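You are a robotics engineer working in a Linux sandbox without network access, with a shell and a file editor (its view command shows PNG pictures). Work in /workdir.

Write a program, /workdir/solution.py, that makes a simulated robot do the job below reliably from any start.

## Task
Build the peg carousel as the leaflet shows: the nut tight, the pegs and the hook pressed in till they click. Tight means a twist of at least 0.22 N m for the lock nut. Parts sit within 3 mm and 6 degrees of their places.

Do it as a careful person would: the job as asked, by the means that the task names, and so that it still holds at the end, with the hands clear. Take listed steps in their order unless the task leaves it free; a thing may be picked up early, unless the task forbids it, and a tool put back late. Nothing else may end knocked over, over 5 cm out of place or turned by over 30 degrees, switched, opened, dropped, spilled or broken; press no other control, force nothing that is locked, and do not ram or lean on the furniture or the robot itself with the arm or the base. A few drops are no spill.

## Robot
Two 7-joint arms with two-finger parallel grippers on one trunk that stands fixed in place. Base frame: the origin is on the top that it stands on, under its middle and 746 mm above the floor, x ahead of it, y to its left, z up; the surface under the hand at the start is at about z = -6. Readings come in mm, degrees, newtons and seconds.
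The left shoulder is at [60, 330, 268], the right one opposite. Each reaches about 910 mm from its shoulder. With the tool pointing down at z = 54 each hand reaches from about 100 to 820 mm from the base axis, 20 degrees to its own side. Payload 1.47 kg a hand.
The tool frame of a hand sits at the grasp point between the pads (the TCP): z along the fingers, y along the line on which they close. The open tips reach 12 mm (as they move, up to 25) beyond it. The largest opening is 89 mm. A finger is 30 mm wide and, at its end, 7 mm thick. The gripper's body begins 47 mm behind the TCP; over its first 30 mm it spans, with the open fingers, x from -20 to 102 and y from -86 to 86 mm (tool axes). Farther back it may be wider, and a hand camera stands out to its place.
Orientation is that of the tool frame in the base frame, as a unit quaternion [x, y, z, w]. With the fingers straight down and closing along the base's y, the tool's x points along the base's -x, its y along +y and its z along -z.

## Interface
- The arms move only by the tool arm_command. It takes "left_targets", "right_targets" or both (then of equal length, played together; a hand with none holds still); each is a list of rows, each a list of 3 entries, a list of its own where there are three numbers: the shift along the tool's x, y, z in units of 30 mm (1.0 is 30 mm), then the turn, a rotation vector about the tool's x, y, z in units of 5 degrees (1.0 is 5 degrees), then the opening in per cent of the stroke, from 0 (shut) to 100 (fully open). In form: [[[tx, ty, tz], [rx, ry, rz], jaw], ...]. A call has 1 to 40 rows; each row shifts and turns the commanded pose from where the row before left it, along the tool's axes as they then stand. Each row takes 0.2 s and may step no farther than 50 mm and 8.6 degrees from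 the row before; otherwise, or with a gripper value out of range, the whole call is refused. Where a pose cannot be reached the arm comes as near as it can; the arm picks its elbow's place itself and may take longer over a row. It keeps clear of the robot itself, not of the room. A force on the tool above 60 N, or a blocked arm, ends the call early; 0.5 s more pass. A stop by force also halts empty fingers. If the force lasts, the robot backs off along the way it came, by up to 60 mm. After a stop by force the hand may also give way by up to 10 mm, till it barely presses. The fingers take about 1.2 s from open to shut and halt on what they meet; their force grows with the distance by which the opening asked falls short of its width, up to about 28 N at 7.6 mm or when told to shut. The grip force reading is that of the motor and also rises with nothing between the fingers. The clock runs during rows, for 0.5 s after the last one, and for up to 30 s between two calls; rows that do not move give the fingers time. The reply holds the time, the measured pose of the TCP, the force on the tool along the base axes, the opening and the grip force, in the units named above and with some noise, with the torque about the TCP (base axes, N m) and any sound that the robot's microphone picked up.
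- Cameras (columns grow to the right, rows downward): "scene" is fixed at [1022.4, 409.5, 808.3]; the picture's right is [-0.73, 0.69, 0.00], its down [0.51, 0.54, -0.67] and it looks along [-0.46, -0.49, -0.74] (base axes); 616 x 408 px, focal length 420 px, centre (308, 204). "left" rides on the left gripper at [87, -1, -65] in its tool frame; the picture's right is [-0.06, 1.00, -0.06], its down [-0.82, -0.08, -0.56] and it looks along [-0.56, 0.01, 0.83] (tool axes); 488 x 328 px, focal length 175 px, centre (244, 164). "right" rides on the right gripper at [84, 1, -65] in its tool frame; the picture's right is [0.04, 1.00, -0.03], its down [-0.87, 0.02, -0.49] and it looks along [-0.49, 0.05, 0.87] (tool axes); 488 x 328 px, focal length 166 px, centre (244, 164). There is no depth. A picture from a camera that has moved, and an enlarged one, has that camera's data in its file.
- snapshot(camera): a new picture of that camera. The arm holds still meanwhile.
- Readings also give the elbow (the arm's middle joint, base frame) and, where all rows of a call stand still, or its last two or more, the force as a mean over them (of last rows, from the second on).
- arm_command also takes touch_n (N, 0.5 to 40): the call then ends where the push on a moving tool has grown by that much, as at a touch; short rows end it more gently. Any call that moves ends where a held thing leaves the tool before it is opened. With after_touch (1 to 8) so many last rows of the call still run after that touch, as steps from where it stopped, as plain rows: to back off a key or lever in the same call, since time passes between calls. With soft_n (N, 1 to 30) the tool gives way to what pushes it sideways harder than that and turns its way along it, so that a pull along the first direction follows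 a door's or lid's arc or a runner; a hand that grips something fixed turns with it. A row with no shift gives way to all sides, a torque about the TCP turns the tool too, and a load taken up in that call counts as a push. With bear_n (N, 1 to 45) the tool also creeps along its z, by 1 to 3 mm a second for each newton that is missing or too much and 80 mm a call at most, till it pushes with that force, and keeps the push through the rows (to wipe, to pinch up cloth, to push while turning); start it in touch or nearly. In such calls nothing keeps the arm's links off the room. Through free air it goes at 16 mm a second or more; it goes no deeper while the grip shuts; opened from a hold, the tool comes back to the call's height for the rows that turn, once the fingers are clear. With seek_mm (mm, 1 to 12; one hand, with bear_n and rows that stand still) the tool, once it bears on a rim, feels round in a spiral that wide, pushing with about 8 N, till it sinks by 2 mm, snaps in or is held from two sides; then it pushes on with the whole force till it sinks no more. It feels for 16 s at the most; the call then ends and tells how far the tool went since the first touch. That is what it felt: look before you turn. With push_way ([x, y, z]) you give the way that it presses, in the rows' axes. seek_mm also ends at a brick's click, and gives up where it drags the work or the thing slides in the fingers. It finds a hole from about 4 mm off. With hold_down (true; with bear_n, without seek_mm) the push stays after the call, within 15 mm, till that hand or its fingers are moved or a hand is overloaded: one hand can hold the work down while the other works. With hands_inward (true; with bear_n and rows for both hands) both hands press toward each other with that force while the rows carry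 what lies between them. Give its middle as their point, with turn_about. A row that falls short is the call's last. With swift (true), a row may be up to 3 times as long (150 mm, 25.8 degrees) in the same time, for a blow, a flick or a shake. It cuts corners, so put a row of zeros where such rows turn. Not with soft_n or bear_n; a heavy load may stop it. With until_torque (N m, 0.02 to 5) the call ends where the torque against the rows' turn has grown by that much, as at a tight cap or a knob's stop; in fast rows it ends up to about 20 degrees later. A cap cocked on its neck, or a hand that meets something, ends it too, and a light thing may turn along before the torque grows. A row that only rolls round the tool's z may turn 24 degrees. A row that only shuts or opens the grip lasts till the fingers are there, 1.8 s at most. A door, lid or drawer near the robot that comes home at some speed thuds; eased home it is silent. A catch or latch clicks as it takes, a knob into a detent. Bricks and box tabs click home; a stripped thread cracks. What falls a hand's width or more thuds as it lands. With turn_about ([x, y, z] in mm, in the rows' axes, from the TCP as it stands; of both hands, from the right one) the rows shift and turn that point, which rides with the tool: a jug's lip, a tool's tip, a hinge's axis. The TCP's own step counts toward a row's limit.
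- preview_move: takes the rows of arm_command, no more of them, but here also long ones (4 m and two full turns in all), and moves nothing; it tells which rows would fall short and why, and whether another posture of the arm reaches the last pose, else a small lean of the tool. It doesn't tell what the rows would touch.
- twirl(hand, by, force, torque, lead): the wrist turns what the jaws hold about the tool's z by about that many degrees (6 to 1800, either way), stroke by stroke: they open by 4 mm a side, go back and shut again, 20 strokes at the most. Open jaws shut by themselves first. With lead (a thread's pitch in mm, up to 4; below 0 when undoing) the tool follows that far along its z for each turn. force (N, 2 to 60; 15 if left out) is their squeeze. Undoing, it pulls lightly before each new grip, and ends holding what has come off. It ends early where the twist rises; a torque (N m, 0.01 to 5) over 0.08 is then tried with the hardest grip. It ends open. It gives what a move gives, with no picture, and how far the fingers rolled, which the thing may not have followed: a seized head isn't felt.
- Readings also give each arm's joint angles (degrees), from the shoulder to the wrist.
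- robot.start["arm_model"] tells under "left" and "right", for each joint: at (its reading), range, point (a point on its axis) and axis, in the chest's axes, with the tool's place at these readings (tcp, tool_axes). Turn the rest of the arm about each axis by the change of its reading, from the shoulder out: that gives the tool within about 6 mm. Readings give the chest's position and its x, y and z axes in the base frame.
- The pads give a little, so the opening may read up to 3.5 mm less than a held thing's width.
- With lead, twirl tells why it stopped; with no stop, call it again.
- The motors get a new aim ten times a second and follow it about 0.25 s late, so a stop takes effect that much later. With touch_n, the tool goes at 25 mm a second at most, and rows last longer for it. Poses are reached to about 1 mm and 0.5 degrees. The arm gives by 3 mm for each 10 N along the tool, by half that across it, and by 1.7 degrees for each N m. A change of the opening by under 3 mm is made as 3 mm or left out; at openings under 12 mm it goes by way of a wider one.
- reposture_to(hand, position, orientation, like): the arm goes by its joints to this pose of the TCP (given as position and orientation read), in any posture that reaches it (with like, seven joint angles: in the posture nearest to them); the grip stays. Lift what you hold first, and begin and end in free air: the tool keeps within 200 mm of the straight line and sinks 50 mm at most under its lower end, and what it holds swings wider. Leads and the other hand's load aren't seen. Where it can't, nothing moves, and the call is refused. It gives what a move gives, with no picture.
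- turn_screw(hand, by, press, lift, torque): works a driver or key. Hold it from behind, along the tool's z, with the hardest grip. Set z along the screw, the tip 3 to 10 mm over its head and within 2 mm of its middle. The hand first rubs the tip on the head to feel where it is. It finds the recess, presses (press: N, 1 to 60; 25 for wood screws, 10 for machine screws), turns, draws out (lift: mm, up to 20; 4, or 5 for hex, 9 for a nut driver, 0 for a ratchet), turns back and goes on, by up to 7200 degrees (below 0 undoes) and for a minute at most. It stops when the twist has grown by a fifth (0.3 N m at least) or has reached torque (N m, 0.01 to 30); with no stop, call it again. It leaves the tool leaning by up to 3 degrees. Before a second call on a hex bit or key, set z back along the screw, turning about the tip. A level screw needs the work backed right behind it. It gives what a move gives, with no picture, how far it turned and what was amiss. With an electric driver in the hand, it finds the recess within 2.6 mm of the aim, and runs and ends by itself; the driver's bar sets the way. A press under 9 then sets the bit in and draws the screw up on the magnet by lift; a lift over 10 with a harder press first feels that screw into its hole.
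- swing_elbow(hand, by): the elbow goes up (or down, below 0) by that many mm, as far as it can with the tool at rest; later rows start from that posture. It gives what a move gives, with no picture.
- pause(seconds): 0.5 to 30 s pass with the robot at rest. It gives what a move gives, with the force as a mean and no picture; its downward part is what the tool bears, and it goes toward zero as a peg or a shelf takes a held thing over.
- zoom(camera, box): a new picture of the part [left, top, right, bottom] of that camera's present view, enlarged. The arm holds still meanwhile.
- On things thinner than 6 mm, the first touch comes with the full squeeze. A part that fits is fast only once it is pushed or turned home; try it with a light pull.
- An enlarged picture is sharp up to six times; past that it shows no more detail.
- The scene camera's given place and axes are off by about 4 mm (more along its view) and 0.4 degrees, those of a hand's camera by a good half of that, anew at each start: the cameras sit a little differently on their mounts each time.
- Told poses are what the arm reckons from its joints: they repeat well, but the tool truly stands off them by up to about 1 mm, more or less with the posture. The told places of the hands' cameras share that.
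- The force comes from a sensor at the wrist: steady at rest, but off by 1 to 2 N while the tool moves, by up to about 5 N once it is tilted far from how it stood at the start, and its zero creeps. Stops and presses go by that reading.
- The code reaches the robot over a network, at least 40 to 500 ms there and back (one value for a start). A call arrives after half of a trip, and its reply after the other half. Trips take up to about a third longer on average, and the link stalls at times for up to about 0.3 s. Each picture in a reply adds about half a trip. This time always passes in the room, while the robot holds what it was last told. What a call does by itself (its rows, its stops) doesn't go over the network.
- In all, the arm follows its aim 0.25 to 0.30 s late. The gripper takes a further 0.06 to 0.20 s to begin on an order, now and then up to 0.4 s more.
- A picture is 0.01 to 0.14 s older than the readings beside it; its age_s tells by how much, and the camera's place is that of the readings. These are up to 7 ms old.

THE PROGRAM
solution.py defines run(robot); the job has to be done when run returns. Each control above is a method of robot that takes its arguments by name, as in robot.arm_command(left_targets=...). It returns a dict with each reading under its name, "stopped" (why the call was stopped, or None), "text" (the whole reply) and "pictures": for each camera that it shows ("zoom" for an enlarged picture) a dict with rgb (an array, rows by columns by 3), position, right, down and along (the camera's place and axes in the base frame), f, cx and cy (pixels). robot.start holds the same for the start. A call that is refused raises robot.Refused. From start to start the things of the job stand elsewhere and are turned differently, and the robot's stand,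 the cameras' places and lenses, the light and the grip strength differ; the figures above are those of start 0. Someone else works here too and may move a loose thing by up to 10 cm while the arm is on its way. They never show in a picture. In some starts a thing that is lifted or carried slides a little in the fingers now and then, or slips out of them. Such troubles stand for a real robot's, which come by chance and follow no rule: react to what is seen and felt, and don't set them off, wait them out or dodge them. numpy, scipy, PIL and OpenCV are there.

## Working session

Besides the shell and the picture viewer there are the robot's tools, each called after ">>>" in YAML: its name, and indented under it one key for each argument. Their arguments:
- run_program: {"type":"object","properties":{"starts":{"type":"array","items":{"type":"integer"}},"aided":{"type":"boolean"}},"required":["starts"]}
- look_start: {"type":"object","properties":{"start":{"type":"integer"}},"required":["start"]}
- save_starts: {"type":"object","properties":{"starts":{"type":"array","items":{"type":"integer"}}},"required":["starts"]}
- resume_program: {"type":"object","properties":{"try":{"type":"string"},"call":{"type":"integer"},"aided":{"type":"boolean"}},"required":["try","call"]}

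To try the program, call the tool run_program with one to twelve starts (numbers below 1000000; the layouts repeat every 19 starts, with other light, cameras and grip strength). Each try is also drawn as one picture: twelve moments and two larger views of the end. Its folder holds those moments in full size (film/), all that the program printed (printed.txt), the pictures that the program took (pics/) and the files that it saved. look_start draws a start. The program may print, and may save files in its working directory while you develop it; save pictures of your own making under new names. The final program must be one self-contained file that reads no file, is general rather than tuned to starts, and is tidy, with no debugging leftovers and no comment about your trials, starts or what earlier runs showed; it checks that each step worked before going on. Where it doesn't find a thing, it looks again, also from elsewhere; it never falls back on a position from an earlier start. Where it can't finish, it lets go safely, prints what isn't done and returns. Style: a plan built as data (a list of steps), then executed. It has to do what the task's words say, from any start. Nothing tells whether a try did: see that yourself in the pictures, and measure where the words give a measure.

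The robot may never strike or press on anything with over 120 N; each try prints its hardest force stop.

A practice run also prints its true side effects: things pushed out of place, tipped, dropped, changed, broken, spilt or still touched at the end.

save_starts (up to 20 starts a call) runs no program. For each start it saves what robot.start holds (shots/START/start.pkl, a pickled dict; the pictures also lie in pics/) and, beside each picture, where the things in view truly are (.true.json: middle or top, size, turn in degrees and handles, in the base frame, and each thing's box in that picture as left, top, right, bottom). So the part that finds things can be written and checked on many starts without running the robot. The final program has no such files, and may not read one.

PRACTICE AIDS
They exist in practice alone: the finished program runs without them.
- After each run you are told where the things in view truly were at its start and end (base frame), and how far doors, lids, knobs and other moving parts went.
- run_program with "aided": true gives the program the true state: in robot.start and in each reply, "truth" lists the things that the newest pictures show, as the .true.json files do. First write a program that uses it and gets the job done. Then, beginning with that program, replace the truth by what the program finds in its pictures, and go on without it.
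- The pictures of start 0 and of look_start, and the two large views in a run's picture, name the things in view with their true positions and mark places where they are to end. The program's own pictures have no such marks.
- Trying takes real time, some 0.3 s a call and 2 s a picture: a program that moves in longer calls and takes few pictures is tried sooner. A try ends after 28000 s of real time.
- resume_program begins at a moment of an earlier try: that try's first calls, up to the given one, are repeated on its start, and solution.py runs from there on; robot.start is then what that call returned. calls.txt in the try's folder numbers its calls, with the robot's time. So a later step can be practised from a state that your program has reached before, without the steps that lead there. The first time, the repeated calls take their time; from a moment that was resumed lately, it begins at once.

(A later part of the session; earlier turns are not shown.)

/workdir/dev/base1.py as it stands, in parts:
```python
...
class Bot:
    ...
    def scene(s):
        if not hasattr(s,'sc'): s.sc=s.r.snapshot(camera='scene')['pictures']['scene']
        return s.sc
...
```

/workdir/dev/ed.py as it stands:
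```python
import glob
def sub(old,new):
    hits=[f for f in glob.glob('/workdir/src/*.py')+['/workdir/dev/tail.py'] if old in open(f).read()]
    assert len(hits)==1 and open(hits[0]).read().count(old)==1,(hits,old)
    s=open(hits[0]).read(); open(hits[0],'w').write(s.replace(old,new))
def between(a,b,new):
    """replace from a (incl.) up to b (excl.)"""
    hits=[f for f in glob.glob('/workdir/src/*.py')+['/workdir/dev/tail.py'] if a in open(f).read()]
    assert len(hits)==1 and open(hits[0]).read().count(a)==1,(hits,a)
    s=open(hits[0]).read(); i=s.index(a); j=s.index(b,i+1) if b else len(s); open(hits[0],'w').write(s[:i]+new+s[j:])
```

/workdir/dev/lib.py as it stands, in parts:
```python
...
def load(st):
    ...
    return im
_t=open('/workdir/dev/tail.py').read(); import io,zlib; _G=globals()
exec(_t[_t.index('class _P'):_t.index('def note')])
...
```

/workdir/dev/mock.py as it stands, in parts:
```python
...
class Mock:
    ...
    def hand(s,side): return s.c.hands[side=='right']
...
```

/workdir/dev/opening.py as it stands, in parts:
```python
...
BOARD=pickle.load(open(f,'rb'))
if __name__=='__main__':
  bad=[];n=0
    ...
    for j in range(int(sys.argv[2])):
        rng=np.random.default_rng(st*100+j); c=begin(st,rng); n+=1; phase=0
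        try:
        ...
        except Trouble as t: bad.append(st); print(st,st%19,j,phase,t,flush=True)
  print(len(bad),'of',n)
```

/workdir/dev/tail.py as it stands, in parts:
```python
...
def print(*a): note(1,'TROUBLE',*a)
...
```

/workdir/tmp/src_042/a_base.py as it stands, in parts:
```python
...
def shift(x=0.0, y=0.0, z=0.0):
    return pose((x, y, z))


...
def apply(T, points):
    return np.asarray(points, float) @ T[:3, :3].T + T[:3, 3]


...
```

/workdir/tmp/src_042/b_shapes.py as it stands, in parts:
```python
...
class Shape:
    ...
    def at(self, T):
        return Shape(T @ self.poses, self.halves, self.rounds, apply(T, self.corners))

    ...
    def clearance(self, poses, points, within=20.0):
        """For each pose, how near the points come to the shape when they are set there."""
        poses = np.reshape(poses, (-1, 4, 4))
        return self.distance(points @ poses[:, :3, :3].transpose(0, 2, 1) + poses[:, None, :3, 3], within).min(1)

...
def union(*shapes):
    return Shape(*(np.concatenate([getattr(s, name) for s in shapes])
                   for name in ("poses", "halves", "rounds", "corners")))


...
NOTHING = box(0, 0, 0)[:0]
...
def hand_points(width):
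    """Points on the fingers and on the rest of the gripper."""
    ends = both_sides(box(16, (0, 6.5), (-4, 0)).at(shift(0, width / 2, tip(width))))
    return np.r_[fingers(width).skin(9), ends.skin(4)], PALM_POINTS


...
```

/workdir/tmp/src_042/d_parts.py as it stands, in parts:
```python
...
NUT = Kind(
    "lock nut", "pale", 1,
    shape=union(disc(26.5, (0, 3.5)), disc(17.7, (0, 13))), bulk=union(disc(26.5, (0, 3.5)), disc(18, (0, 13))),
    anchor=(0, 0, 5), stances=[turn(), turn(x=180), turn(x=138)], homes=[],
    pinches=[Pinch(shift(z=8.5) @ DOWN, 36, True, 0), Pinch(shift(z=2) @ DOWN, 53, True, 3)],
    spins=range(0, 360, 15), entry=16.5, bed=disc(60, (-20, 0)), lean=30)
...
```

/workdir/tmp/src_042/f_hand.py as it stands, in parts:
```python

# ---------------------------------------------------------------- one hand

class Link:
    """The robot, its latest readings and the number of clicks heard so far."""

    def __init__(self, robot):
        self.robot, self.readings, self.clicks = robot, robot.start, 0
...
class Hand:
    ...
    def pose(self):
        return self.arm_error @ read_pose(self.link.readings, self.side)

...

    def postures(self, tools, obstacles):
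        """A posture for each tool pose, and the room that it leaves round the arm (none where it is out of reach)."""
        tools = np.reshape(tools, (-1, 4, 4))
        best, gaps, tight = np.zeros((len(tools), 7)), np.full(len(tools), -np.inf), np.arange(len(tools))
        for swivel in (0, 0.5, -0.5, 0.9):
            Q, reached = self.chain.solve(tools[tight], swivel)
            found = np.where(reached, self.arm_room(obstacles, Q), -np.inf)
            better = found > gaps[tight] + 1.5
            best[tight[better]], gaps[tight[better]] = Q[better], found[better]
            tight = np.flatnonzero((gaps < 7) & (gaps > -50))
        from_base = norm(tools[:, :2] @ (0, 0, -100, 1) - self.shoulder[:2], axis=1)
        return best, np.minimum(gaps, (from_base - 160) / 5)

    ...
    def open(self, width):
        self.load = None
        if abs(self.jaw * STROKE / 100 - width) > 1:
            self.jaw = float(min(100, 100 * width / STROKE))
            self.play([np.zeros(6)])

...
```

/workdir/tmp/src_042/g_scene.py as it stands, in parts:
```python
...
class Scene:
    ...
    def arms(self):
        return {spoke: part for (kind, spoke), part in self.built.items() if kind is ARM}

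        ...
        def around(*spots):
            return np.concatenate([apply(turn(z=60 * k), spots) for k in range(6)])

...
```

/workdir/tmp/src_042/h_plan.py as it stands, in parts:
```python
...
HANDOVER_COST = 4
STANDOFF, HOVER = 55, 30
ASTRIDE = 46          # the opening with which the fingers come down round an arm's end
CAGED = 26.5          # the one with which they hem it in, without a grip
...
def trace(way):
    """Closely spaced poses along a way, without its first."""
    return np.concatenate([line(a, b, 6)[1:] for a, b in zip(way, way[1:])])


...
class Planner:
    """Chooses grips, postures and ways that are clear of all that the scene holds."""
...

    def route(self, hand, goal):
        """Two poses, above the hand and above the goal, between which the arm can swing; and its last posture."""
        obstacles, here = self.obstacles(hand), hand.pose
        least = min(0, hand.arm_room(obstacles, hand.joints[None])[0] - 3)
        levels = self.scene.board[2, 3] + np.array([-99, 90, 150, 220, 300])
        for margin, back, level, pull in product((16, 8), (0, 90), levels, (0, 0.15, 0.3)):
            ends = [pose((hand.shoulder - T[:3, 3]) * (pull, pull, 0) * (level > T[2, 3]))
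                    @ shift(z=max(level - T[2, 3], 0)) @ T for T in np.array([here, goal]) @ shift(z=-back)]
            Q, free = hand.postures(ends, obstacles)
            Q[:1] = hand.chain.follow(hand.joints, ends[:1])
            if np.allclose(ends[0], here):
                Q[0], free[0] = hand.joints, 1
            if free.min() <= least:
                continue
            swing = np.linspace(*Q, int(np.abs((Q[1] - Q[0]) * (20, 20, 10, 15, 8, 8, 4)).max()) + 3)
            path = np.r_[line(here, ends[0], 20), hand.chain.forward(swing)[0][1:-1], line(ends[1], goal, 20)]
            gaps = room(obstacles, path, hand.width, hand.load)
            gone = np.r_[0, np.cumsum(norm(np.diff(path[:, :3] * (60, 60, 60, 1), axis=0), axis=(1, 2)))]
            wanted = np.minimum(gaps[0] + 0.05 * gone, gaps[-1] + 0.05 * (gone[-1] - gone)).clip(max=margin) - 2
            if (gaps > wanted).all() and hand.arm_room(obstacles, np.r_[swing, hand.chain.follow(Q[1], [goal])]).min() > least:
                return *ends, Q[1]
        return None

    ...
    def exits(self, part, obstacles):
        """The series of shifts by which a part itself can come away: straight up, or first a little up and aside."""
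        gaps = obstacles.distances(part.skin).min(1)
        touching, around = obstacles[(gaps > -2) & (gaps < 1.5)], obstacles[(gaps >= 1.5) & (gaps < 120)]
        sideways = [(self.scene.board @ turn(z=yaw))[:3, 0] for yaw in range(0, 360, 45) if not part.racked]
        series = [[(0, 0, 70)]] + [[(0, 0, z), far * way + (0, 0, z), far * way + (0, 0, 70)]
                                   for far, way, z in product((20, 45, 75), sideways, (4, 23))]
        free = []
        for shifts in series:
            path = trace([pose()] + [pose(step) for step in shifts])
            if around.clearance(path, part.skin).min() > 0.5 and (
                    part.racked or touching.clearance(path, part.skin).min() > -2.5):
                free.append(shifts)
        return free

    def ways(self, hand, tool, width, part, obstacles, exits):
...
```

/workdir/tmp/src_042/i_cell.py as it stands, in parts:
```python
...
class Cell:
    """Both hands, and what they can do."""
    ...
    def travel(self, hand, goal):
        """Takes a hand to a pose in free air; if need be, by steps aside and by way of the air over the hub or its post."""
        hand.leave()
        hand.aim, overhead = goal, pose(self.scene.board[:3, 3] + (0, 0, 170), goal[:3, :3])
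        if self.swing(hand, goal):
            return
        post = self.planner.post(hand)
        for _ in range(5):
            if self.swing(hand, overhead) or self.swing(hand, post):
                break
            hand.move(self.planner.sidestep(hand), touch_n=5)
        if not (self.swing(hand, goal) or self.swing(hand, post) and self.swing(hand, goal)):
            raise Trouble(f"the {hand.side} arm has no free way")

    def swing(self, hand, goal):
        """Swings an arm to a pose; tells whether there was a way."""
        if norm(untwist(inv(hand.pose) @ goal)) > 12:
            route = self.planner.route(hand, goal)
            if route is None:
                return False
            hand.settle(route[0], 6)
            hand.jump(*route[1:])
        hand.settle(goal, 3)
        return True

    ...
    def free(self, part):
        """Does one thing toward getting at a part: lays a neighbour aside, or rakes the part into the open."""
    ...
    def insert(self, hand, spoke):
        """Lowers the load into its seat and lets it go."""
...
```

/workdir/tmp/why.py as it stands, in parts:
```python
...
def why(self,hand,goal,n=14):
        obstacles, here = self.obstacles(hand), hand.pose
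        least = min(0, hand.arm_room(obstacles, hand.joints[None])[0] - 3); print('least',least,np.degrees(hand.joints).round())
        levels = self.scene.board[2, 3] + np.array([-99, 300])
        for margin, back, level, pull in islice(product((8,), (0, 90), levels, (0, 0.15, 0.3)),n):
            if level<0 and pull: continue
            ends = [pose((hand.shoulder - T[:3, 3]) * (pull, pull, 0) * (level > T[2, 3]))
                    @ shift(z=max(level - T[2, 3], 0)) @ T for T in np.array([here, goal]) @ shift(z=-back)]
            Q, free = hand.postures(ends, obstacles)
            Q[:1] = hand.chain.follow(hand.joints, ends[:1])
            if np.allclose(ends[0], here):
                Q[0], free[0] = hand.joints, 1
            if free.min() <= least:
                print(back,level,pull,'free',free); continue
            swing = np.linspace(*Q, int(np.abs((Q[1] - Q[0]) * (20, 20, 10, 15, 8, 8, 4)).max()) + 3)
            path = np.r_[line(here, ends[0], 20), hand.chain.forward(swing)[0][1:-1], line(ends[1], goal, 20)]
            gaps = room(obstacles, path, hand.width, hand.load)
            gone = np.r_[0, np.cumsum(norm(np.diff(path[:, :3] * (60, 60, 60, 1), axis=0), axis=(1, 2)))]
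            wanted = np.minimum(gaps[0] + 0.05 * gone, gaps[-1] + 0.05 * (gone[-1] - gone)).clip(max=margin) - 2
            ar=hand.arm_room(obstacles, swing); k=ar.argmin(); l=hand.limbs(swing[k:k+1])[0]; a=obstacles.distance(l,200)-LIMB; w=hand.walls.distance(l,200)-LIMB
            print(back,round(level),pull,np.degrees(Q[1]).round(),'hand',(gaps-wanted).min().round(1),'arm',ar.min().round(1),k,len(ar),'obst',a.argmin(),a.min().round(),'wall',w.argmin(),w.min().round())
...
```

```bash
cd /workdir && export OMP_NUM_THREADS=1 OPENBLAS_NUM_THREADS=1 && cat > tmp/e1.py <<'EOF'
import sys; sys.path.insert(0,'/workdir/dev')
from ed import *
sub('''    def postures(self, tools, obstacles):''','''    def postures(self, tools, obstacles, swivels=SWIVELS):''')
sub('''        for swivel in (0, 0.5, -0.5, 0.9):''','''        for swivel in swivels:''')
sub('''# ---------------------------------------------------------------- one hand

''','''# ---------------------------------------------------------------- one hand

SWIVELS = (0, 0.5, -0.5, 0.9)   # how far the elbow may be swung aside (radians), best first


''')
sub('''    def route(self, hand, goal):''','''    def route(self, hand, goal, swivels):''')
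sub('''            Q, free = hand.postures(ends, obstacles)
''','''            Q, free = hand.postures(ends, obstacles, swivels)
''')
sub('''    def swing(self, hand, goal):''','''    def swing(self, hand, goal, swivels=SWIVELS):''')
sub('''self.planner.route(hand, goal)''','''self.planner.route(hand, goal, swivels)''')
sub('''        if not (self.swing(hand, goal) or self.swing(hand, post) and self.swing(hand, goal)):
''','''        if not (self.swing(hand, goal) or self.swing(hand, post) and self.swing(hand, goal)
                or any(self.swing(hand, goal, [swivel]) for swivel in SWIVELS)):
''')
EOF
python tmp/e1.py && cat dev/lib.py | head -60 && time python dev/opening.py '[184]' 6 && time python dev/opening.py '[184]' 4 deep; grep -n "^LIMB" -B3 -A8 src/b_shapes.py; grep -n "def find_leaflet" -A40 src/e_find.py
```

```text
import glob,pickle,sys,time,os,traceback
for _f in sorted(glob.glob('/workdir/src/*.py')): exec(compile(open(_f).read(),_f,'exec'))
from PIL import Image
VERBOSE=0
def note(level,*a):
    if level<=VERBOSE: print(*[np.round(x,2) if isinstance(x,(float,np.floating,np.ndarray)) else x for x in a])
np.set_printoptions(suppress=True,linewidth=170,precision=2)
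DATA={int(f.split('start')[1].split('/')[0]):f for f in sorted(glob.glob('/workdir/runs/01[234]_*/data.pkl'))}
def save(ims,f,cols,scale=1):
    w=max(i.shape[1] for i in ims);h=max(i.shape[0] for i in ims)
    M=np.zeros((h*((len(ims)+cols-1)//cols),w*cols,3),np.uint8)
    for i,m in enumerate(ims): M[h*(i//cols):h*(i//cols)+m.shape[0],w*(i%cols):w*(i%cols)+m.shape[1]]=m
    if scale!=1: M=cv2.resize(M,None,fx=scale,fy=scale,interpolation=cv2.INTER_AREA if scale<1 else cv2.INTER_CUBIC)
    Image.fromarray(M).save('/workdir/tmp/'+f)
def draw(im,ph,shape,col=(0,255,0),k=1):
    for c in ph.project(shape.corners): cv2.polylines(im,[np.int32(cv2.convexHull(np.float32((c+.5)*k-.5))*8)],True,col,1,cv2.LINE_AA,3)
    return im
def stitch(tiles,fix=np.eye(4),base=np.zeros(3),**kw):
    p=tiles[0]; t=[q['rgb'] for q in tiles]
    rgb=np.vstack([np.hstack(t[:2]),np.hstack(t[2:])]) if len(t)==4 else t[0]
    return Photo(rgb,p['f'],(p['cx'],p['cy']),pose(base)@camera_pose(p)@fix,**kw)
def load(st):
    d=pickle.load(open(DATA[st],'rb')); x,W=pickle.load(open('/workdir/tmp/cal.pkl','rb'))[st]
    B=pose(x[:3])@turn(z=x[3]); P={'left':[],'right':[],'cal':[]}
    for o in d['out']:
        if o[0] in('survey','cal'):
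            h=int(o[1]=='right'); scr=union(JIG.at(B),union(PALM[:3],fingers(STROKE)).at(o[2]))
            P[o[1] if o[0]=='survey' else 'cal'].append(stitch(o[3],twist(x[4+6*h:10+6*h]),x[16+3*h:19+3*h],white=W[h],screens=scr))
        if o[0]=='scene': P['scene']=stitch(o[3])
    for h in('left','right'):
        def seen(pts):
            pts=apply(B,pts); return np.concatenate([sample(ph.rgb,[ph.project(pts)])[0][ph.sees(pts)] for ph in P[h]])
        m=np.median(seen([(x,y,MAT_TOP) for x in range(-300,301,10) for y in range(-120,121,20)]),0)
        for q in P[h]: q.white=np.float32(q.white[1]*m/m[1]*[1.045,1,0.95])
        w=np.percentile(tint(np.log(seen([(x,y,TABLE_TOP) for x in range(-380,381,10) for y in (-175,-155)])/q.white+.05),'yellow'),70)
        for q in P[h]: q.wood=w
    return B,P,d
def ortho(ph,T,x0,x1,y0,y1,s,grid=0,img=None):
    X,Y=np.meshgrid(np.arange(x0,x1,1/s),np.arange(y1,y0,-1/s))
    im=sample(ph.rgb if img is None else img,ph.project(apply(T,np.stack([X,Y,0*X],-1)))); ov=im.copy()
    if grid:
        for v in range(int(np.ceil(x0/grid))*grid,int(x1),grid): u=int(round((v-x0)*s)); cv2.line(ov,(u,0),(u,len(X)),(0,255,0),1); cv2.putText(im,str(v),(u+1,12),0,.35,(255,0,255),1)
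        for v in range(int(np.ceil(y0/grid))*grid,int(y1),grid): u=int(round((y1-v)*s)); cv2.line(ov,(0,u),(X.shape[1],u),(0,255,0),1); cv2.putText(im,str(v),(1,u-2),0,.35,(255,0,255),1)
    return cv2.addWeighted(im,.75,ov,.25,0)
def closeup(ph,kind,T,size=110,px=380,score=False):
    c=apply(T,kind.middle); k=px/size/ph.scale(c); u=ph.project(c); M=np.array([[k,0,px/2-k*u[0]],[0,k,px/2-k*u[1]]])
    im=cv2.warpAffine(np.uint8(np.dstack([ph.score(kind.colour)*255]*3)) if score else ph.rgb,M,(px,px),flags=cv2.INTER_CUBIC)
    pts,n=silhouette(kind.shape,1.7,T,ph)
    if len(pts):
        off,dep=find_edges(ph.layers(kind.colour),ph.project(pts),n,1.5*ph.scale(c))
        for p,o,e in zip(ph.project(pts)*k+M[:,2],off/ph.scale(c),dep): cv2.circle(im,np.int32(p*8),6,(0,255,0) if e>.25 and abs(o)<1.2 else (255,0,255),-1,cv2.LINE_AA,3)
    return im
_t=open('/workdir/dev/tail.py').read(); import io,zlib; _G=globals()
exec(_t[_t.index('class _P'):_t.index('def note')])
def note(level,*a,**k):
    if level<=VERBOSE: print(*[np.round(x,2) if isinstance(x,(float,np.floating,np.ndarray)) else x for x in a])
def records(f):
    with open(f,'rb') as h:
        while True:
            try: yield pickle.load(h)
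0 of 6
0 of 4
123-    box((316, 322), (-54, 124), (MAT_TOP, 0)), disc(3, (MAT_TOP, -48)).at(shift(272, -112)))
124-
125-# The arm, as balls of radius LIMB: from a joint, so far along one joint's axis and so far outward along another's.
126:LIMB = 50
127:LIMBS = np.array([(1, 2, far, 1, out) for far, out in ((0, -82), (45, -82), (92, -80), (100, -35),
128-                                                       (130, 0), (190, 0), (260, -10))]
129-                 + [(3, 3, 0, 3, out) for out in (-15, 72)]
130-                 + [(5, 4, far, 3, out) for far, out in ((-265, 72), (-265, 0), (-200, 0), (-140, 0))]
131-                 + [(5, 4, far, 5, out) for far, out in ((-70, 35), (0, 35), (0, -10))] + [(6, 6, -115, 6, 0)])
132-
133-# The gripper, in the tool's frame.
134-STROKE = 88.8
135-PALM = union(box((-21, 28), 51, (-100, -47)), box(37, 51, (-155, -100)), box((-56, -32), 17, (-120, -82)),
49:def find_leaflet(board, photos):
50-    """The leaflet's stand: a white sheet that rises from the table behind the board."""
51-    across = np.linspace(-200, 200, 12)
52-    inside = [(x, 0, 10) for x in across] + [(x, 0, z) for x in (-200, 200) for z in (30, 60, 90, 120)]
53-    outside = [(x, -10, -6) for x in across] + [(x, 0, z) for x in (-225, 225) for z in (10, 20, 30, 40)]
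54-    places = np.array([board @ shift(x, y, TABLE_TOP) for x in range(-160, 161, 8) for y in range(136, 250, 4)])
55-    places = np.concatenate([places @ turn(z=yaw) for yaw in range(-16, 17, 2)])
56-    score = 0
57-    for probes, sign in ((inside, 1), (outside, -1)):
58-        points = apply(LEAFLET_LEAN, probes) @ places[:, :3, :3].transpose(0, 2, 1) + places[:, None, :3, 3]
59-        score += sign * sum(sample(photo.score("white"), photo.project(points)).mean(1) for photo in photos)
60-    outline = partial(silhouette, box(210, (0, 3), (0, 297)).at(LEAFLET_LEAN), 8)
61-    return LEAFLET.at(fit_edges(outline, [photo.layers("white") for photo in photos], places[score.argmax()], photos,
62-                                (5, 5, 0.01, 0.01, 0.01, 2), (9, 9, 6, 3))[0])
63-
64-
65-def glimpse_leaflet(board, picture):
66-    """The leaflet's stand, roughly, from the fixed camera's picture."""
67-    photo = Photo(picture["rgb"], picture["f"], (picture["cx"], picture["cy"]), camera_pose(picture))
68-    sheet = apply(board @ shift(0, 185, TABLE_TOP) @ LEAFLET_LEAN, lattice(range(-120, 121, 8), [0], range(40, 200, 8)))
69-    photo.white = np.float32(np.percentile(photo.at(photo.rgb, sheet), 70, axis=0))
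70-    return find_leaflet(board, [photo])
71-
72-
73-def find_cloth(board, photos):
74-    """Boxes round wide things whose colour is much warmer than the table's."""
75-    grid = lattice(range(-630, 540, 6), range(-190, 320, 6), [-45])
76-    points, edge = apply(board, grid), apply(board, lattice(range(-380, 381, 10), (-175, -155), [TABLE_TOP]))
77-    votes = np.zeros(len(grid))
78-    warmth = [np.float32(np.log((photo.rgb[..., 0] + 6.0) / (photo.rgb[..., 2] + 6.0) * photo.white[2] / photo.white[0]))
79-              for photo in photos]
80-    wood = np.median(np.concatenate([photo.at(image, edge) for photo, image in zip(photos, warmth)]))
81-    for photo, image in zip(photos, warmth):
82-        votes += np.sign(sample(image, [photo.project(points)])[0] - wood - 0.25) * photo.sees(points)
83-    wide = cv2.morphologyEx(np.uint8(votes > 0).reshape(195, -1), cv2.MORPH_OPEN, np.ones((8, 8)))
84-    count, labels = cv2.connectedComponents(wide)
85-    spans = [np.percentile(grid[labels.ravel() == k], (0, 100), axis=0).T for k in range(1, count)]
86-    return [box(x + (inset, -inset), y + (inset, -inset), (TABLE_TOP, top)).at(board)
87-            for x, y, _ in spans for inset, top in ((-8, -25), (12, 10))]
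88-
89-
real	1m24.085s
user	1m22.730s
sys	0m0.377s

real	2m23.051s
user	2m22.707s
sys	0m0.267s
```

```bash
cd /workdir && export OMP_NUM_THREADS=1 OPENBLAS_NUM_THREADS=1 && python - <<'EOF'
s=open('dev/opening.py').read()
s=s.replace("if __name__=='__main__':","""_gl=lib.glimpse_leaflet; ERR=[np.eye(4)]; EV=[]
lib.glimpse_leaflet=lambda b,p: _gl(b,p).at(ERR[0])
_ss=Planner.sidestep
def ss(self,h): EV.append('side'); return _ss(self,h)
Planner.sidestep=ss
_sw=Cell.swing
def sw(self,h,g,s=SWIVELS):
    r=_sw(self,h,g,s)
    if len(s)==1 and r: EV.append(s[0])
    return r
Cell.swing=sw
if __name__=='__main__':""")
s=s.replace("rng=np.random.default_rng(st*100+j); c=","rng=np.random.default_rng(st*100+j); EV.clear(); ERR[0]=shift(*np.random.default_rng(st*100+j+7).uniform(-1,1,2)*float(os.environ.get('ERR',0))); c=")
s=s.replace("  print(len(bad),'of',n)","        if EV: print('   ',st,st%19,j,EV,flush=True)\n  print(len(bad),'of',n)")
open('dev/opening.py','w').write(s)
EOF
python dev/opening.py '[184]' 3; time ERR=20 timeout 500 python dev/opening.py ALL 2
```

```text
    184 13 0 [-0.5]
    184 13 1 [-0.5]
    184 13 2 [-0.5]
0 of 3
    32 13 0 [-0.5]
    182 11 0 [-0.5]
    184 13 0 [-0.5]
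    184 13 1 [-0.5]
0 of 202
real	1m27.753s
user	1m26.705s
sys	0m1.357s
```

```bash
cd /workdir && export OMP_NUM_THREADS=1 OPENBLAS_NUM_THREADS=1 && (ERR=20 nohup python dev/opening.py '[s for s in ALL if s%19 in (7,9,11,13,17)]+[s for s in ALL if s%19 not in (7,9,11,13,17)][::2]' 1 deep > tmp/op.out 2>&1 &) ; cd /workdir; ls runs | tail -30; grep -h "refit arm" runs/03[1-6]*/log.txt runs/041*/log.txt | head -5; cat dev/tail.py | sed -n 1,200p
```

```text
037_start164
037_start165
037_start166
037_start170
038_start159
039_start159
040_start167
040_start168
040_start169
040_start171
040_start172
040_start173
040_start174
040_start175
040_start176
040_start178
041_start171
041_start178
041_start24
041_start34
042_start177
042_start179
042_start180
042_start181
042_start182
042_start183
042_start184
042_start185
042_start186
042_start187
 120   64     refit arm 0.86 1047 [0.03 -0.35 0.00 -0.00 -0.00 0.10] #1
 145   67     refit arm 0.97 272 [0.22 0.07 0.00 -0.00 0.00 0.04] #3
 164   77     refit arm 0.93 370 [-0.13 0.03 -0.01 0.04 0.26 -0.03] #4
 177   86     refit arm 0.97 451 [-0.14 -0.03 0.37 -0.02 0.53 -0.05] #5
 177   86     refit arm 0.97 449 [-0.27 -0.15 0.00 0.00 0.00 -0.00] #6


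# ---- development harness
import pickle, io, time, base64, zlib, traceback, builtins
_G=globals(); _S=dict(calls=0,t0=time.time(),cell=None,keeps=[],truth={},n=0)
_log=open('log.txt','w')
def _fmt(x):
    if isinstance(x,(float,np.floating)): return '%.2f'%x
    if isinstance(x,np.ndarray): return '['+' '.join('%.2f'%v if abs(v)<10 else '%.1f'%v for v in x.ravel())+']'
    return str(x)
class _P(pickle.Pickler):
    def persistent_id(s,o):
        if isinstance(o,Kind): return ('kind',KINDS.index(o))
        if isinstance(o,type) and _G.get(o.__name__) is o and o.__name__ not in ('Rotation','partial','product','islice'): return ('class',o.__name__)
        if isinstance(o,Link): return ('link',0)
        if isinstance(o,np.ndarray) and o.dtype==np.uint8 and o.ndim==3:
            if not s.pictures: return ('zeros',o.shape)
            return ('jpg',cv2.imencode('.jpg',o,[cv2.IMWRITE_JPEG_QUALITY,97,cv2.IMWRITE_JPEG_SAMPLING_FACTOR,cv2.IMWRITE_JPEG_SAMPLING_FACTOR_444])[1].tobytes())
        if isinstance(o,dict) and o and set(o)<={'blue','red','white','yellow','pale'}: return ('empty',0)
class _U(pickle.Unpickler):
    def persistent_load(s,p):
        k,v=p
        return KINDS[v] if k=='kind' else _G[v] if k=='class' else s.link if k=='link' else np.zeros(v,np.uint8) if k=='zeros' else {} if k=='empty' else cv2.imdecode(np.frombuffer(v,np.uint8),1)
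def _dumps(o,pictures=True):
    b=io.BytesIO(); p=_P(b); p.pictures=pictures; p.dump(o); return zlib.compress(b.getvalue(),1)
def _loads(b,link=None):
    u=_U(io.BytesIO(zlib.decompress(b))); u.link=link; return u.load()
def note(level,*a,keep=None,truth=None):
    if keep is not None:
        with open('keeps.bin','ab') as f: pickle.dump((a[0],_dumps(keep)),f)
        a+=('#%d'%_S['n'],); _S['n']+=1
    if truth is not None and _S['truth'] and truth.kind in (ARM,YELLOW,RED):
        c=apply(truth.T,(50,0,-3.5) if truth.kind is ARM else (0,0,-21))
        a+=('truth',min((np.array(t['centre'])-c for t in _S['truth']),key=norm))
    text=' '.join(map(_fmt,a))
    _log.write('%4d %4d %s%s\n'%(time.time()-_S['t0'],_S['calls'],'  '*level,text)); _log.flush()
    if level==0: builtins.print(text[:150])
def print(*a): note(1,'TROUBLE',*a)
_call=Link.call
def _logged(self,name,**k):
    _S['calls']+=1
    r=_call(self,name,**k)
    if r.get('truth') and name=='zoom': _S['truth']=r['truth']
    if name!='zoom':
        h=k.get('hand') or ('left' if 'left_targets' in k else 'right')
        note(3,name[:6],h[0],len(k.get(h+'_targets',[])),{a:b for a,b in k.items() if a in('touch_n','bear_n','seek_mm','until_torque')} or '',np.array(r[h+'_position']),'F',np.array(r[h+'_contact_force']),'Tz',r[h+'_torque'][2],'w',r[h+'_gripper_width'],'J',np.int32(r[h+'_joint angles']).tolist(),(r['stopped'] or '')[:110],{a:b for a,b in r.items() if not a.startswith(('left','right','chest','stopped')) and a not in('text','pictures','truth','time')} or '')
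    return r
Link.call=_logged
_attempt=attempt
def attempt(cell,step):
    i=PLAN.index(step)
    if i<_S.get('first',0): return True
    with open('states.bin','ab') as f: pickle.dump((i,_S['calls'],_dumps((cell,{k:v for k,v in cell.link.readings.items() if k!='pictures'}),False)),f)
    if i>=STOP: return True
    note(1,'==== STEP',i,step.name,'t',cell.link.readings['time'])
    try: ok=_attempt(cell,step)
    except Exception: ok=False; note(1,traceback.format_exc()); builtins.print(i,traceback.format_exc()[-150:])
    if not ok: note(0,'FAILED',i)
    return ok or (i>12 and not STRICT)
_run=run; _Cell=Cell
def run(robot):
    if RESUME:
        _S['first'],_S['calls'],b=pickle.loads(base64.b64decode(RESUME))
        cell=_loads(b,Link(robot))[0]
        Cell.__init__=lambda self,robot: self.__dict__.update(cell.__dict__)
    try: _run(robot)
    except Exception: note(1,traceback.format_exc()); builtins.print(traceback.format_exc()[-700:])
    builtins.print('end',int(time.time()-_S['t0']),'s',_S['calls'],'calls')
```

```bash
cd /workdir && cat tmp/op.out; pgrep -af opening.py; diff -r src tmp/src_042 | head -40; python - <<'EOF'
import glob,re,collections
import numpy as np
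# scores of arm refits made by inspect (they follow a 'hub' line)
lo=[];n=0;hist=collections.Counter()
for f in sorted(glob.glob('/workdir/runs/02[7-9]_*/log.txt')+glob.glob('/workdir/runs/03*_*/log.txt')+glob.glob('/workdir/runs/04*_*/log.txt')):
    ins=False;step=None;k=0
    for l in open(f):
        w=l.split()
        if len(w)<4: continue
        if w[2]=='====': step=' '.join(w[4:-2])
        if w[2]=='hub' and w[3]!='spotted': ins=True;k=0;call=w[1];continue
        if ins and w[2:4]==['refit','arm'] and w[1]==call:
            s,m=float(w[4]),int(w[5]);n+=1
            if m>=30: hist[round(s*10)]+=1
            else: hist['few']+=1
            if m>=30 and s<0.62: lo.append((f.split('/')[-2],call,step,k,s,m))
            k+=1
        else: ins=False
print(n,sorted(hist.items(),key=str))
print(len(lo))
for x in lo[:70]: print(x)
EOF
grep -n "proof" src/*.py | head
```

```text
    32 13 0 [-0.5, -0.5, -0.5, -0.5]
    182 11 0 [-0.5, -0.5, 'side', 'side', 'side', 'side', 'side']
    184 13 0 [-0.5, -0.5, -0.5]
0 of 64
diff -r src/f_hand.py tmp/src_042/f_hand.py
5,7d4
< SWIVELS = (0, 0.5, -0.5, 0.9)   # how far the elbow may be swung aside (radians), best first
< 
< 
85c82
<     def postures(self, tools, obstacles, swivels=SWIVELS):
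---
>     def postures(self, tools, obstacles):
89c86
<         for swivel in swivels:
---
>         for swivel in (0, 0.5, -0.5, 0.9):
diff -r src/h_plan.py tmp/src_042/h_plan.py
76c76
<     def route(self, hand, goal, swivels):
---
>     def route(self, hand, goal):
84c84
<             Q, free = hand.postures(ends, obstacles, swivels)
---
>             Q, free = hand.postures(ends, obstacles)
diff -r src/i_cell.py tmp/src_042/i_cell.py
45,46c45
<         if not (self.swing(hand, goal) or self.swing(hand, post) and self.swing(hand, goal)
<                 or any(self.swing(hand, goal, [swivel]) for swivel in SWIVELS)):
---
>         if not (self.swing(hand, goal) or self.swing(hand, post) and self.swing(hand, goal)):
49c48
<     def swing(self, hand, goal, swivels=SWIVELS):
---
>     def swing(self, hand, goal):
52c51
<             route = self.planner.route(hand, goal, swivels)
---
>             route = self.planner.route(hand, goal)
17473 [('few', 56), (10, 5087), (4, 3), (5, 12), (6, 80), (7, 313), (8, 1894), (9, 10028)]
46
('027_start63', '1204', '41 straighten arm 4', 2, 0.57, 126)
('027_start75', '874', '36 set the hook on', 5, 0.61, 57)
('027_start92', '827', '36 set the hook on', 5, 0.54, 63)
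('027_start92', '936', '41 straighten arm 4', 1, 0.61, 203)
('027_start93', '495', '16 set in yellow peg 5', 0, 0.56, 58)
('029_start101', '1110', '38 straighten arm 3', 1, 0.4, 48)
('029_start102', '1043', '40 straighten arm 5', 3, 0.45, 68)
('029_start102', '1107', '43 set the hook on', 0, 0.6, 64)
('029_start106', '1198', '38 straighten arm 3', 1, 0.51, 69)
('029_start106', '1221', '39 straighten arm 4', 1, 0.55, 198)
('029_start106', '1221', '39 straighten arm 4', 2, 0.59, 164)
('029_start106', '1246', '40 straighten arm 5', 4, 0.61, 179)
('029_start106', '1272', '41 straighten arm 6', 0, 0.53, 123)
('029_start110', '841', '38 straighten arm 3', 1, 0.58, 124)
('029_start113', '533', '22 press in yellow peg 5', 2, 0.59, 203)
('029_start113', '933', '38 straighten arm 3', 1, 0.59, 83)
('029_start113', '1053', '43 set the hook on', 5, 0.54, 59)
('029_start114', '971', '40 straighten arm 5', 3, 0.42, 72)
('029_start118', '179', '7 set in arm 5', 1, 0.6, 115)
('030_start105', '179', '8 set in arm 6', 0, 0.51, 30)
('031_start130', '697', '28 set in red peg 5', 0, 0.53, 41)
('031_start130', '880', '38 straighten arm 3', 1, 0.49, 68)
('031_start131', '738', '22 press in yellow peg 5', 2, 0.59, 212)
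('031_start131', '780', '24 set in red peg 1', 4, 0.55, 134)
('031_start132', '172', '7 set in arm 5', 3, 0.6, 213)
('031_start132', '929', '38 straighten arm 3', 1, 0.51, 74)
('031_start133', '944', '40 straighten arm 5', 3, 0.49, 69)
('031_start133', '1028', '43 set the hook on', 5, 0.55, 68)
('031_start134', '197', '7 set in arm 5', 3, 0.59, 275)
('031_start134', '1024', '40 straighten arm 5', 3, 0.56, 88)
('031_start135', '956', '38 straighten arm 3', 5, 0.59, 71)
('031_start135', '1069', '43 set the hook on', 0, 0.57, 73)
('031_start137', '183', '7 set in arm 5', 1, 0.6, 85)
('031_start137', '882', '38 straighten arm 3', 1, 0.5, 78)
('031_start137', '952', '41 straighten arm 6', 0, 0.53, 105)
('031_start138', '939', '38 straighten arm 3', 1, 0.57, 93)
('032_start132', '170', '7 set in arm 5', 3, 0.56, 222)
('032_start141', '174', '7 set in arm 5', 3, 0.55, 239)
('032_start141', '206', '8 set in arm 6', 0, 0.61, 41)
('036_start25', '1118', '37 set the hook on', 5, 0.55, 64)
('036_start30', '1342', '41 straighten arm 3', 1, 0.61, 92)
('036_start33', '882', '37 set the hook on', 5, 0.57, 70)
('036_start37', '958', '37 set the hook on', 5, 0.52, 64)
('036_start37', '982', '37 set the hook on', 5, 0.56, 59)
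('041_start24', '169', '7 set in arm 5', 3, 0.6, 260)
('041_start24', '893', '42 straighten arm 3', 1, 0.6, 91)
src/d_parts.py:36:        self.proof = 0.5 if self.colour == "yellow" else 0.6   # the share of its outline that must show
src/e_find.py:174:        if met.mean() > kind.proof and len(met) > 60:
src/g_scene.py:65:        return T if met.mean() > kind.proof - 0.1 else None
```

```bash
cd /workdir && export OMP_NUM_THREADS=1 OPENBLAS_NUM_THREADS=1 && sed -n 1,100p src/b_shapes.py && cat dev/cross.py && cat tmp/cr_037.out | cut -c1-220 && cat runs/042_start182/printed.txt | head -20
```

```text
# ---------------------------------------------------------------- shapes

class Shape:
    """A union of boxes and cylinders; each has a pose, half sizes and the corners it is drawn with."""

    def __init__(self, poses, halves, rounds, corners):
        self.poses, self.halves, self.rounds, self.corners = poses, halves, rounds, corners

    def __getitem__(self, which):
        return Shape(self.poses[which], self.halves[which], self.rounds[which], self.corners[which])

    @cached_property
    def bounds(self):
        return self.corners.min(1), self.corners.max(1)

    def at(self, T):
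        return Shape(T @ self.poses, self.halves, self.rounds, apply(T, self.corners))

    def local(self, points):
        return (np.reshape(points, (1, -1, 3)) - self.poses[:, None, :3, 3]) @ self.poses[:, :3, :3]

    def distances(self, points):
        """Signed distance of each point from each piece."""
        p = np.abs(self.local(points))
        d = p - self.halves[:, None]
        r = self.rounds
        d[r, :, 0] = np.hypot(p[r, :, 0], p[r, :, 1]) - self.halves[r, None, 0]
        d[r, :, 1] = -1e3
        x, y, z = d.transpose(2, 0, 1)
        outside = np.maximum(x, 0) ** 2 + np.maximum(y, 0) ** 2 + np.maximum(z, 0) ** 2
        return np.sqrt(outside) + np.minimum(np.maximum(np.maximum(x, y), z), 0)

    def distance(self, points, within=40.0):
        """Signed distance of each point from the whole, capped at `within`."""
        flat = np.reshape(points, (-1, 3))
        out = np.empty(len(flat))
        for k in range(0, len(flat), 1500):
            some = flat[k:k + 1500]
            near = ((self.bounds[0] < some.max(0) + within) & (self.bounds[1] > some.min(0) - within)).all(1)
            out[k:k + 1500] = self[near].distances(some).min(0, initial=within)
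        return out.reshape(np.shape(points)[:-1])

    def clearance(self, poses, points, within=20.0):
        """For each pose, how near the points come to the shape when they are set there."""
        poses = np.reshape(poses, (-1, 4, 4))
        return self.distance(points @ poses[:, :3, :3].transpose(0, 2, 1) + poses[:, None, :3, 3], within).min(1)

    def hides(self, points, eye):
        """Which points cannot be seen from the eye."""
        if len(points) > 3000:
            return np.concatenate([self.hides(some, eye) for some in np.array_split(points, 2)])
        start = self.local(eye)
        way = self.local(points) - start + 1e-9
        a, b = (-self.halves[:, None] - start) / way, (self.halves[:, None] - start) / way
        enter, leave = np.minimum(a, b).max(2), np.maximum(a, b).min(2)
        return ((enter < leave) & (enter > 0) & (enter < 1 - 6 / norm(points - eye, axis=1))).any(0)

    def skin(self, pitch):
        """Points spread over the surface."""
        out = []
        for T, half, is_round in zip(self.poses, self.halves, self.rounds):
            steps = [np.linspace(-1, 1, int(np.ceil(2 * h / pitch)) + 1) for h in half]
            p = lattice(*steps)
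            p = p[np.abs(p).max(1) == 1]
            if is_round:
                p[:, :2] *= (np.abs(p[:, :2]).max(1) / (norm(p[:, :2], axis=1) + 1e-9))[:, None]
            out.append(apply(T, p * half))
        out = np.concatenate(out)
        return out[np.unique(np.round(out / (0.4 * pitch)), axis=0, return_index=True)[1]]


def union(*shapes):
    return Shape(*(np.concatenate([getattr(s, name) for s in shapes])
                   for name in ("poses", "halves", "rounds", "corners")))


def box(x, y, z, taper=(1, 1), is_round=False):
    """A piece over the ranges given (one number: plus and minus it); taper scales its first z face."""
    span = np.array([(-v, v) if np.isscalar(v) else v for v in (x, y, z)], float)
    middle, half = span.mean(1), (span[:, 1] - span[:, 0]) / 2
    angle = np.radians(np.arange(7.5, 360, 15))
    rim = np.c_[np.cos(angle), np.sin(angle)]
    rim = rim if is_round else np.sign(rim)
    corners = np.r_[np.c_[rim * taper, -np.ones(len(rim))], np.c_[rim, np.ones(len(rim))]] * half + middle
    return Shape(pose(middle)[None], np.abs(half)[None], np.array([is_round]), corners[None])


def disc(radius, z, taper=1.0):
    return box(radius, radius, z, (taper, taper), True)


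def ring(inner, outer, z, count):
    chord = np.tan(np.pi / count)
    piece = box((-z[1], -z[0]), outer * chord, (inner, outer), (1, inner / outer)).at(turn(y=90))
    return union(*(piece.at(turn(z=360 * k / count)) for k in range(count)))


def wire(radius, path):
"""new layouts mixed from the parts of the 19 known ones, with jitter; usage: cross.py 'range(a,b)'"""
import stress,lib
from stress import *
D=pickle.load(open('/workdir/tmp/dist2.pkl','rb')); K={k.name:k for k in KINDS}
POOL={k:[T for _,ps in D.values() for n,T,r in ps if n==k and not r and not('peg' in n and apply(T,RED.middle)[2]>-45)] for k in K}
POOL['red peg']=POOL['yellow peg']=POOL['red peg']+POOL['yellow peg']
ALL=[r for r,ps in D.values() if len(ps)==20 and r[:3]>='029']
def build(seed):
    if seed>=1000: run=D[seed-1000][0]; c=prepared(run,3) if run[:3]>='027' else fresh(seed-1000); c.expected=len(c.scene.loose); return run,c
    rng=np.random.default_rng(seed); run=ALL[rng.integers(len(ALL))]; c=prepared(run,3); sc=c.scene; B=sc.board
    c2=prepared(ALL[rng.integers(len(ALL))],3)
    src=[Part(p.kind,B@inv(c2.scene.board)@p.T,racked=p.racked) for p in c2.scene.loose]
    sc.loose=[p for p in src if p.racked]
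    for p in sorted((p for p in src if not p.racked),key=lambda p:p.kind not in(NUT,HOOK)):
        while True:
            T=POOL[p.kind.name][rng.integers(len(POOL[p.kind.name]))]; m=apply(T,p.kind.middle)
            d0=sc.jig.distance(apply(B@T,p.kind.skin)).min()
            if not(p.kind is HOOK and T[2,2]>.9): T=pose(m+np.r_[rng.normal(0,7,2),0])@turn(z=rng.normal(0,14)+180*rng.integers(2))@pose(-m)@T
            q=Part(p.kind,B@T); d=sc.jig.distance(q.skin).min()
            if min(d0,0)-.3<d<max(d0,0)+1 and JIG.distance(apply(T,p.kind.skin)).min()>-1 and union(*sc.furniture,*[o.bulk for o in sc.loose]).distance(q.skin).min()>1: break
        sc.loose.append(q)
    c.expected=20
    return run,c
if __name__=='__main__':
    if os.environ.get('NOTOP'):
        _s=Planner.stroke; Planner.stroke=lambda s,h,l,p,top: None if top else _s(s,h,l,p,top)
    Cell.press=lambda *a: None
    PLAN[:]=[Step(p.name,Cell.press) if p.name.startswith('press') else p for p in PLAN]
    class Done(BaseException): pass
    _f=Cell.fetch
    def fetch(s,part,seat):
        if part.racked and seat is not None and s.planner.pick(part):
            s.scene.loose.remove(part); s.scene.built[step.arguments[0],(step.arguments+(0,))[1]]=Part(part.kind,seat,racked=True); raise Done
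        if seat is None: lib.print('GAP')
        return _f(s,part,seat)
    Cell.fetch=fetch
    for seed in eval(sys.argv[1]):
        run,c=build(seed); Mock(c); out=[]; t0=time.time()
        for step in PLAN[3:38]:
            b=lib._dumps((c,c.link.readings),False); cur=[]
            def pr(t):
                cur.append(t); out.append(t.replace('set in ','').replace('the ','').replace(' peg',''))
                if sum('get at' in o for o in cur)>3: raise StopIteration
            lib.print=pr
            try: ok=attempt(c,step)
            except StopIteration: ok=False
            except Done: ok=True
            if not ok:
                kind=step.arguments[0] if step.arguments else None
                out.append('FAIL@%d '%PLAN.index(step)+str([apply(inv(c.scene.board),q.middle).round().tolist() for q in c.scene.loose if q.kind is kind]))
                open('/workdir/tmp/failx%d.bin'%seed,'wb').write(b); break
        print(seed,run[9:],'%.0fs'%(time.time()-t0),' | '.join(o for o in dict.fromkeys(out) if 'anew' not in o),flush=True)
1000 133 46s 
1001 134 83s yellow 6: a red lay in way of yellow
1002 135 60s red 6: a hook lay in way of red
1003 136 67s red 6: a hook lay in way of red
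1004 137 61s 
1005 138 75s yellow 6: a red lay in way of yellow | set hook on: no hook is to be seen | FAIL@37 []
1006 139 142s free what lies under rack: a yellow lay in way of red | free what lies under rack: red had to be raked out first
1007 102 35s set hook on: no hook is to be seen | FAIL@37 []
1008 141 45s 
1009 47 55s 
1010 105 58s yellow 6: a hook lay in way of yellow
1011 106 61s free what lies under rack: yellow had to be raked out first
1012 107 65s yellow 5: a hook lay in way of yellow
1013 51 46s 
1014 71 68s 
1015 129 44s 
1016 130 41s set hook on: no hook is to be seen | FAIL@37 []
1017 131 94s free what lies under rack: yellow had to be raked out first | yellow 6: a hook lay in way of yellow
1018 151 69s red 2: right arm has no free way
set in the last arm: the fingers cannot get at the arm
set in the last arm: the fingers cannot get at the arm
free what lies under the rack: the yellow peg had to be raked out first
free what lies under the rack: the yellow peg had to be raked out first
set the lock nut on: the lock nut does not sit in its seat
set in yellow peg 2: the yellow peg has to be taken anew
set in yellow peg 6: the yellow peg does not sit in its seat
set in yellow peg 6: the fingers cannot get at the yellow peg
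set in yellow peg 6: the fingers cannot get at the yellow peg
set in yellow peg 6: the fingers cannot get at the yellow peg
set in yellow peg 6: the fingers cannot get at the yellow peg
set in yellow peg 6: the fingers cannot get at the yellow peg
set in yellow peg 6: the fingers cannot get at the yellow peg
set in yellow peg 6: the fingers cannot get at the yellow peg
set in yellow peg 6: the fingers cannot get at the yellow peg
set in yellow peg 6: the fingers cannot get at the yellow peg
set in yellow peg 6: the fingers cannot get at the yellow peg
set in yellow peg 6: the fingers cannot get at the yellow peg
set in yellow peg 6: the fingers cannot get at the yellow peg
set in yellow peg 6: the fingers cannot get at the yellow peg
```

```bash
cd /workdir && export OMP_NUM_THREADS=1 OPENBLAS_NUM_THREADS=1 && cat > tmp/e2.py <<'EOF'
import sys; sys.path.insert(0,'/workdir/dev')
from ed import *
sub('''        free = []
        for shifts in series:
            path = trace([pose()] + [pose(step) for step in shifts])
            if around.clearance(path, part.skin).min() > 0.5 and (
                    part.racked or touching.clearance(path, part.skin).min() > -2.5):
                free.append(shifts)
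        return free
''','''        arms, free = union(NOTHING, *(arm.bulk for arm in self.scene.arms.values() if arm is not part)), []
        for shifts in series:
            path = trace([pose()] + [pose(step) for step in shifts])
            if around.clearance(path, part.skin).min() > 0.5 and (
                    part.racked or touching.clearance(path, part.skin).min() > -2.5):
                free.append((arms.clearance(path, part.skin, WIDE_BERTH).min(), shifts))
        return [shifts for _, shifts in sorted(free, key=lambda item: -item[0])]
''')
sub('''        """The series of shifts by which a part itself can come away: straight up, or first a little up and aside."""
''','''        """The series of shifts by which a part itself can come away: straight up, or first a little up and aside.

        Those that pass close by a seated arm come last, since a touch from below lifts it out of its socket.
        """
''')
sub('''STANDOFF, HOVER = 55, 30
''','''STANDOFF, HOVER, WIDE_BERTH = 55, 30, 10
''')
EOF
python tmp/e2.py && cat > dev/berth.py <<'EOF'
"""cross.py with a report of how near takes come to built parts"""
import stress,lib
from stress import *
_t=Cell.take
def take(self,part,reach):
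    sc=self.scene
    if sc.built:
        b=union(*(p.bulk for p in sc.built.values())); out=trace(np.r_[reach.way[-1:],reach.exit])
        a=b.clearance(out,reach.load.skin).min(); h=b.clearance(out,np.concatenate(hand_points(reach.load.pinch.width))).min(); i=b.clearance(trace(reach.way),np.concatenate(hand_points(reach.opening))).min()
        if min(a,h,i)<9: print('    ',part.kind.name,apply(inv(sc.board),part.middle).round(),'nut' if (NUT,0) in sc.built else 'LOOSE','part %.1f out %.1f in %.1f'%(a,h,i),(inv(sc.board)[:3,:3]@(reach.exit[-1]-reach.way[-1])[:3,3]).round(),flush=True)
    return _t(self,part,reach)
Cell.take=take
exec(open('/workdir/dev/cross.py').read())
EOF
(nohup python dev/berth.py '[1011]+list(range(1000,1011))+list(range(1012,1019))' > tmp/be.out 2>&1 &); sleep 240; cat tmp/be.out
```

```text
     arm [-110.  -80.  -51.] LOOSE part 11.6 out 5.2 in 4.7 [ 0.  0. 70.]
     arm [-150.  -40.  -51.] LOOSE part 20.0 out 7.3 in 1.6 [ 0.  0. 70.]
     arm [-130.  100.  -51.] LOOSE part 20.0 out 14.0 in 7.4 [ 0.  0. 70.]
     lock nut [147.  11. -51.] LOOSE part 20.0 out 0.8 in 11.3 [ -0. -75.  70.]
1011 106 66s free what lies under rack: yellow had to be raked out first
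     arm [-150.  -41.  -47.] LOOSE part 20.0 out 7.8 in 2.5 [ 0.  0. 70.]
1000 133 40s 
     arm [-137.  -14.  -54.] LOOSE part 17.4 out 3.7 in 1.2 [-20.   0.  70.]
     red peg [110. 100. -49.] nut part 20.0 out 4.4 in 4.4 [ 0.  0. 70.]
1001 134 86s yellow 6: a red lay in way of yellow
     lock nut [  48. -117.  -53.] LOOSE part 20.0 out 3.0 in 7.9 [-32. -32.  70.]
```

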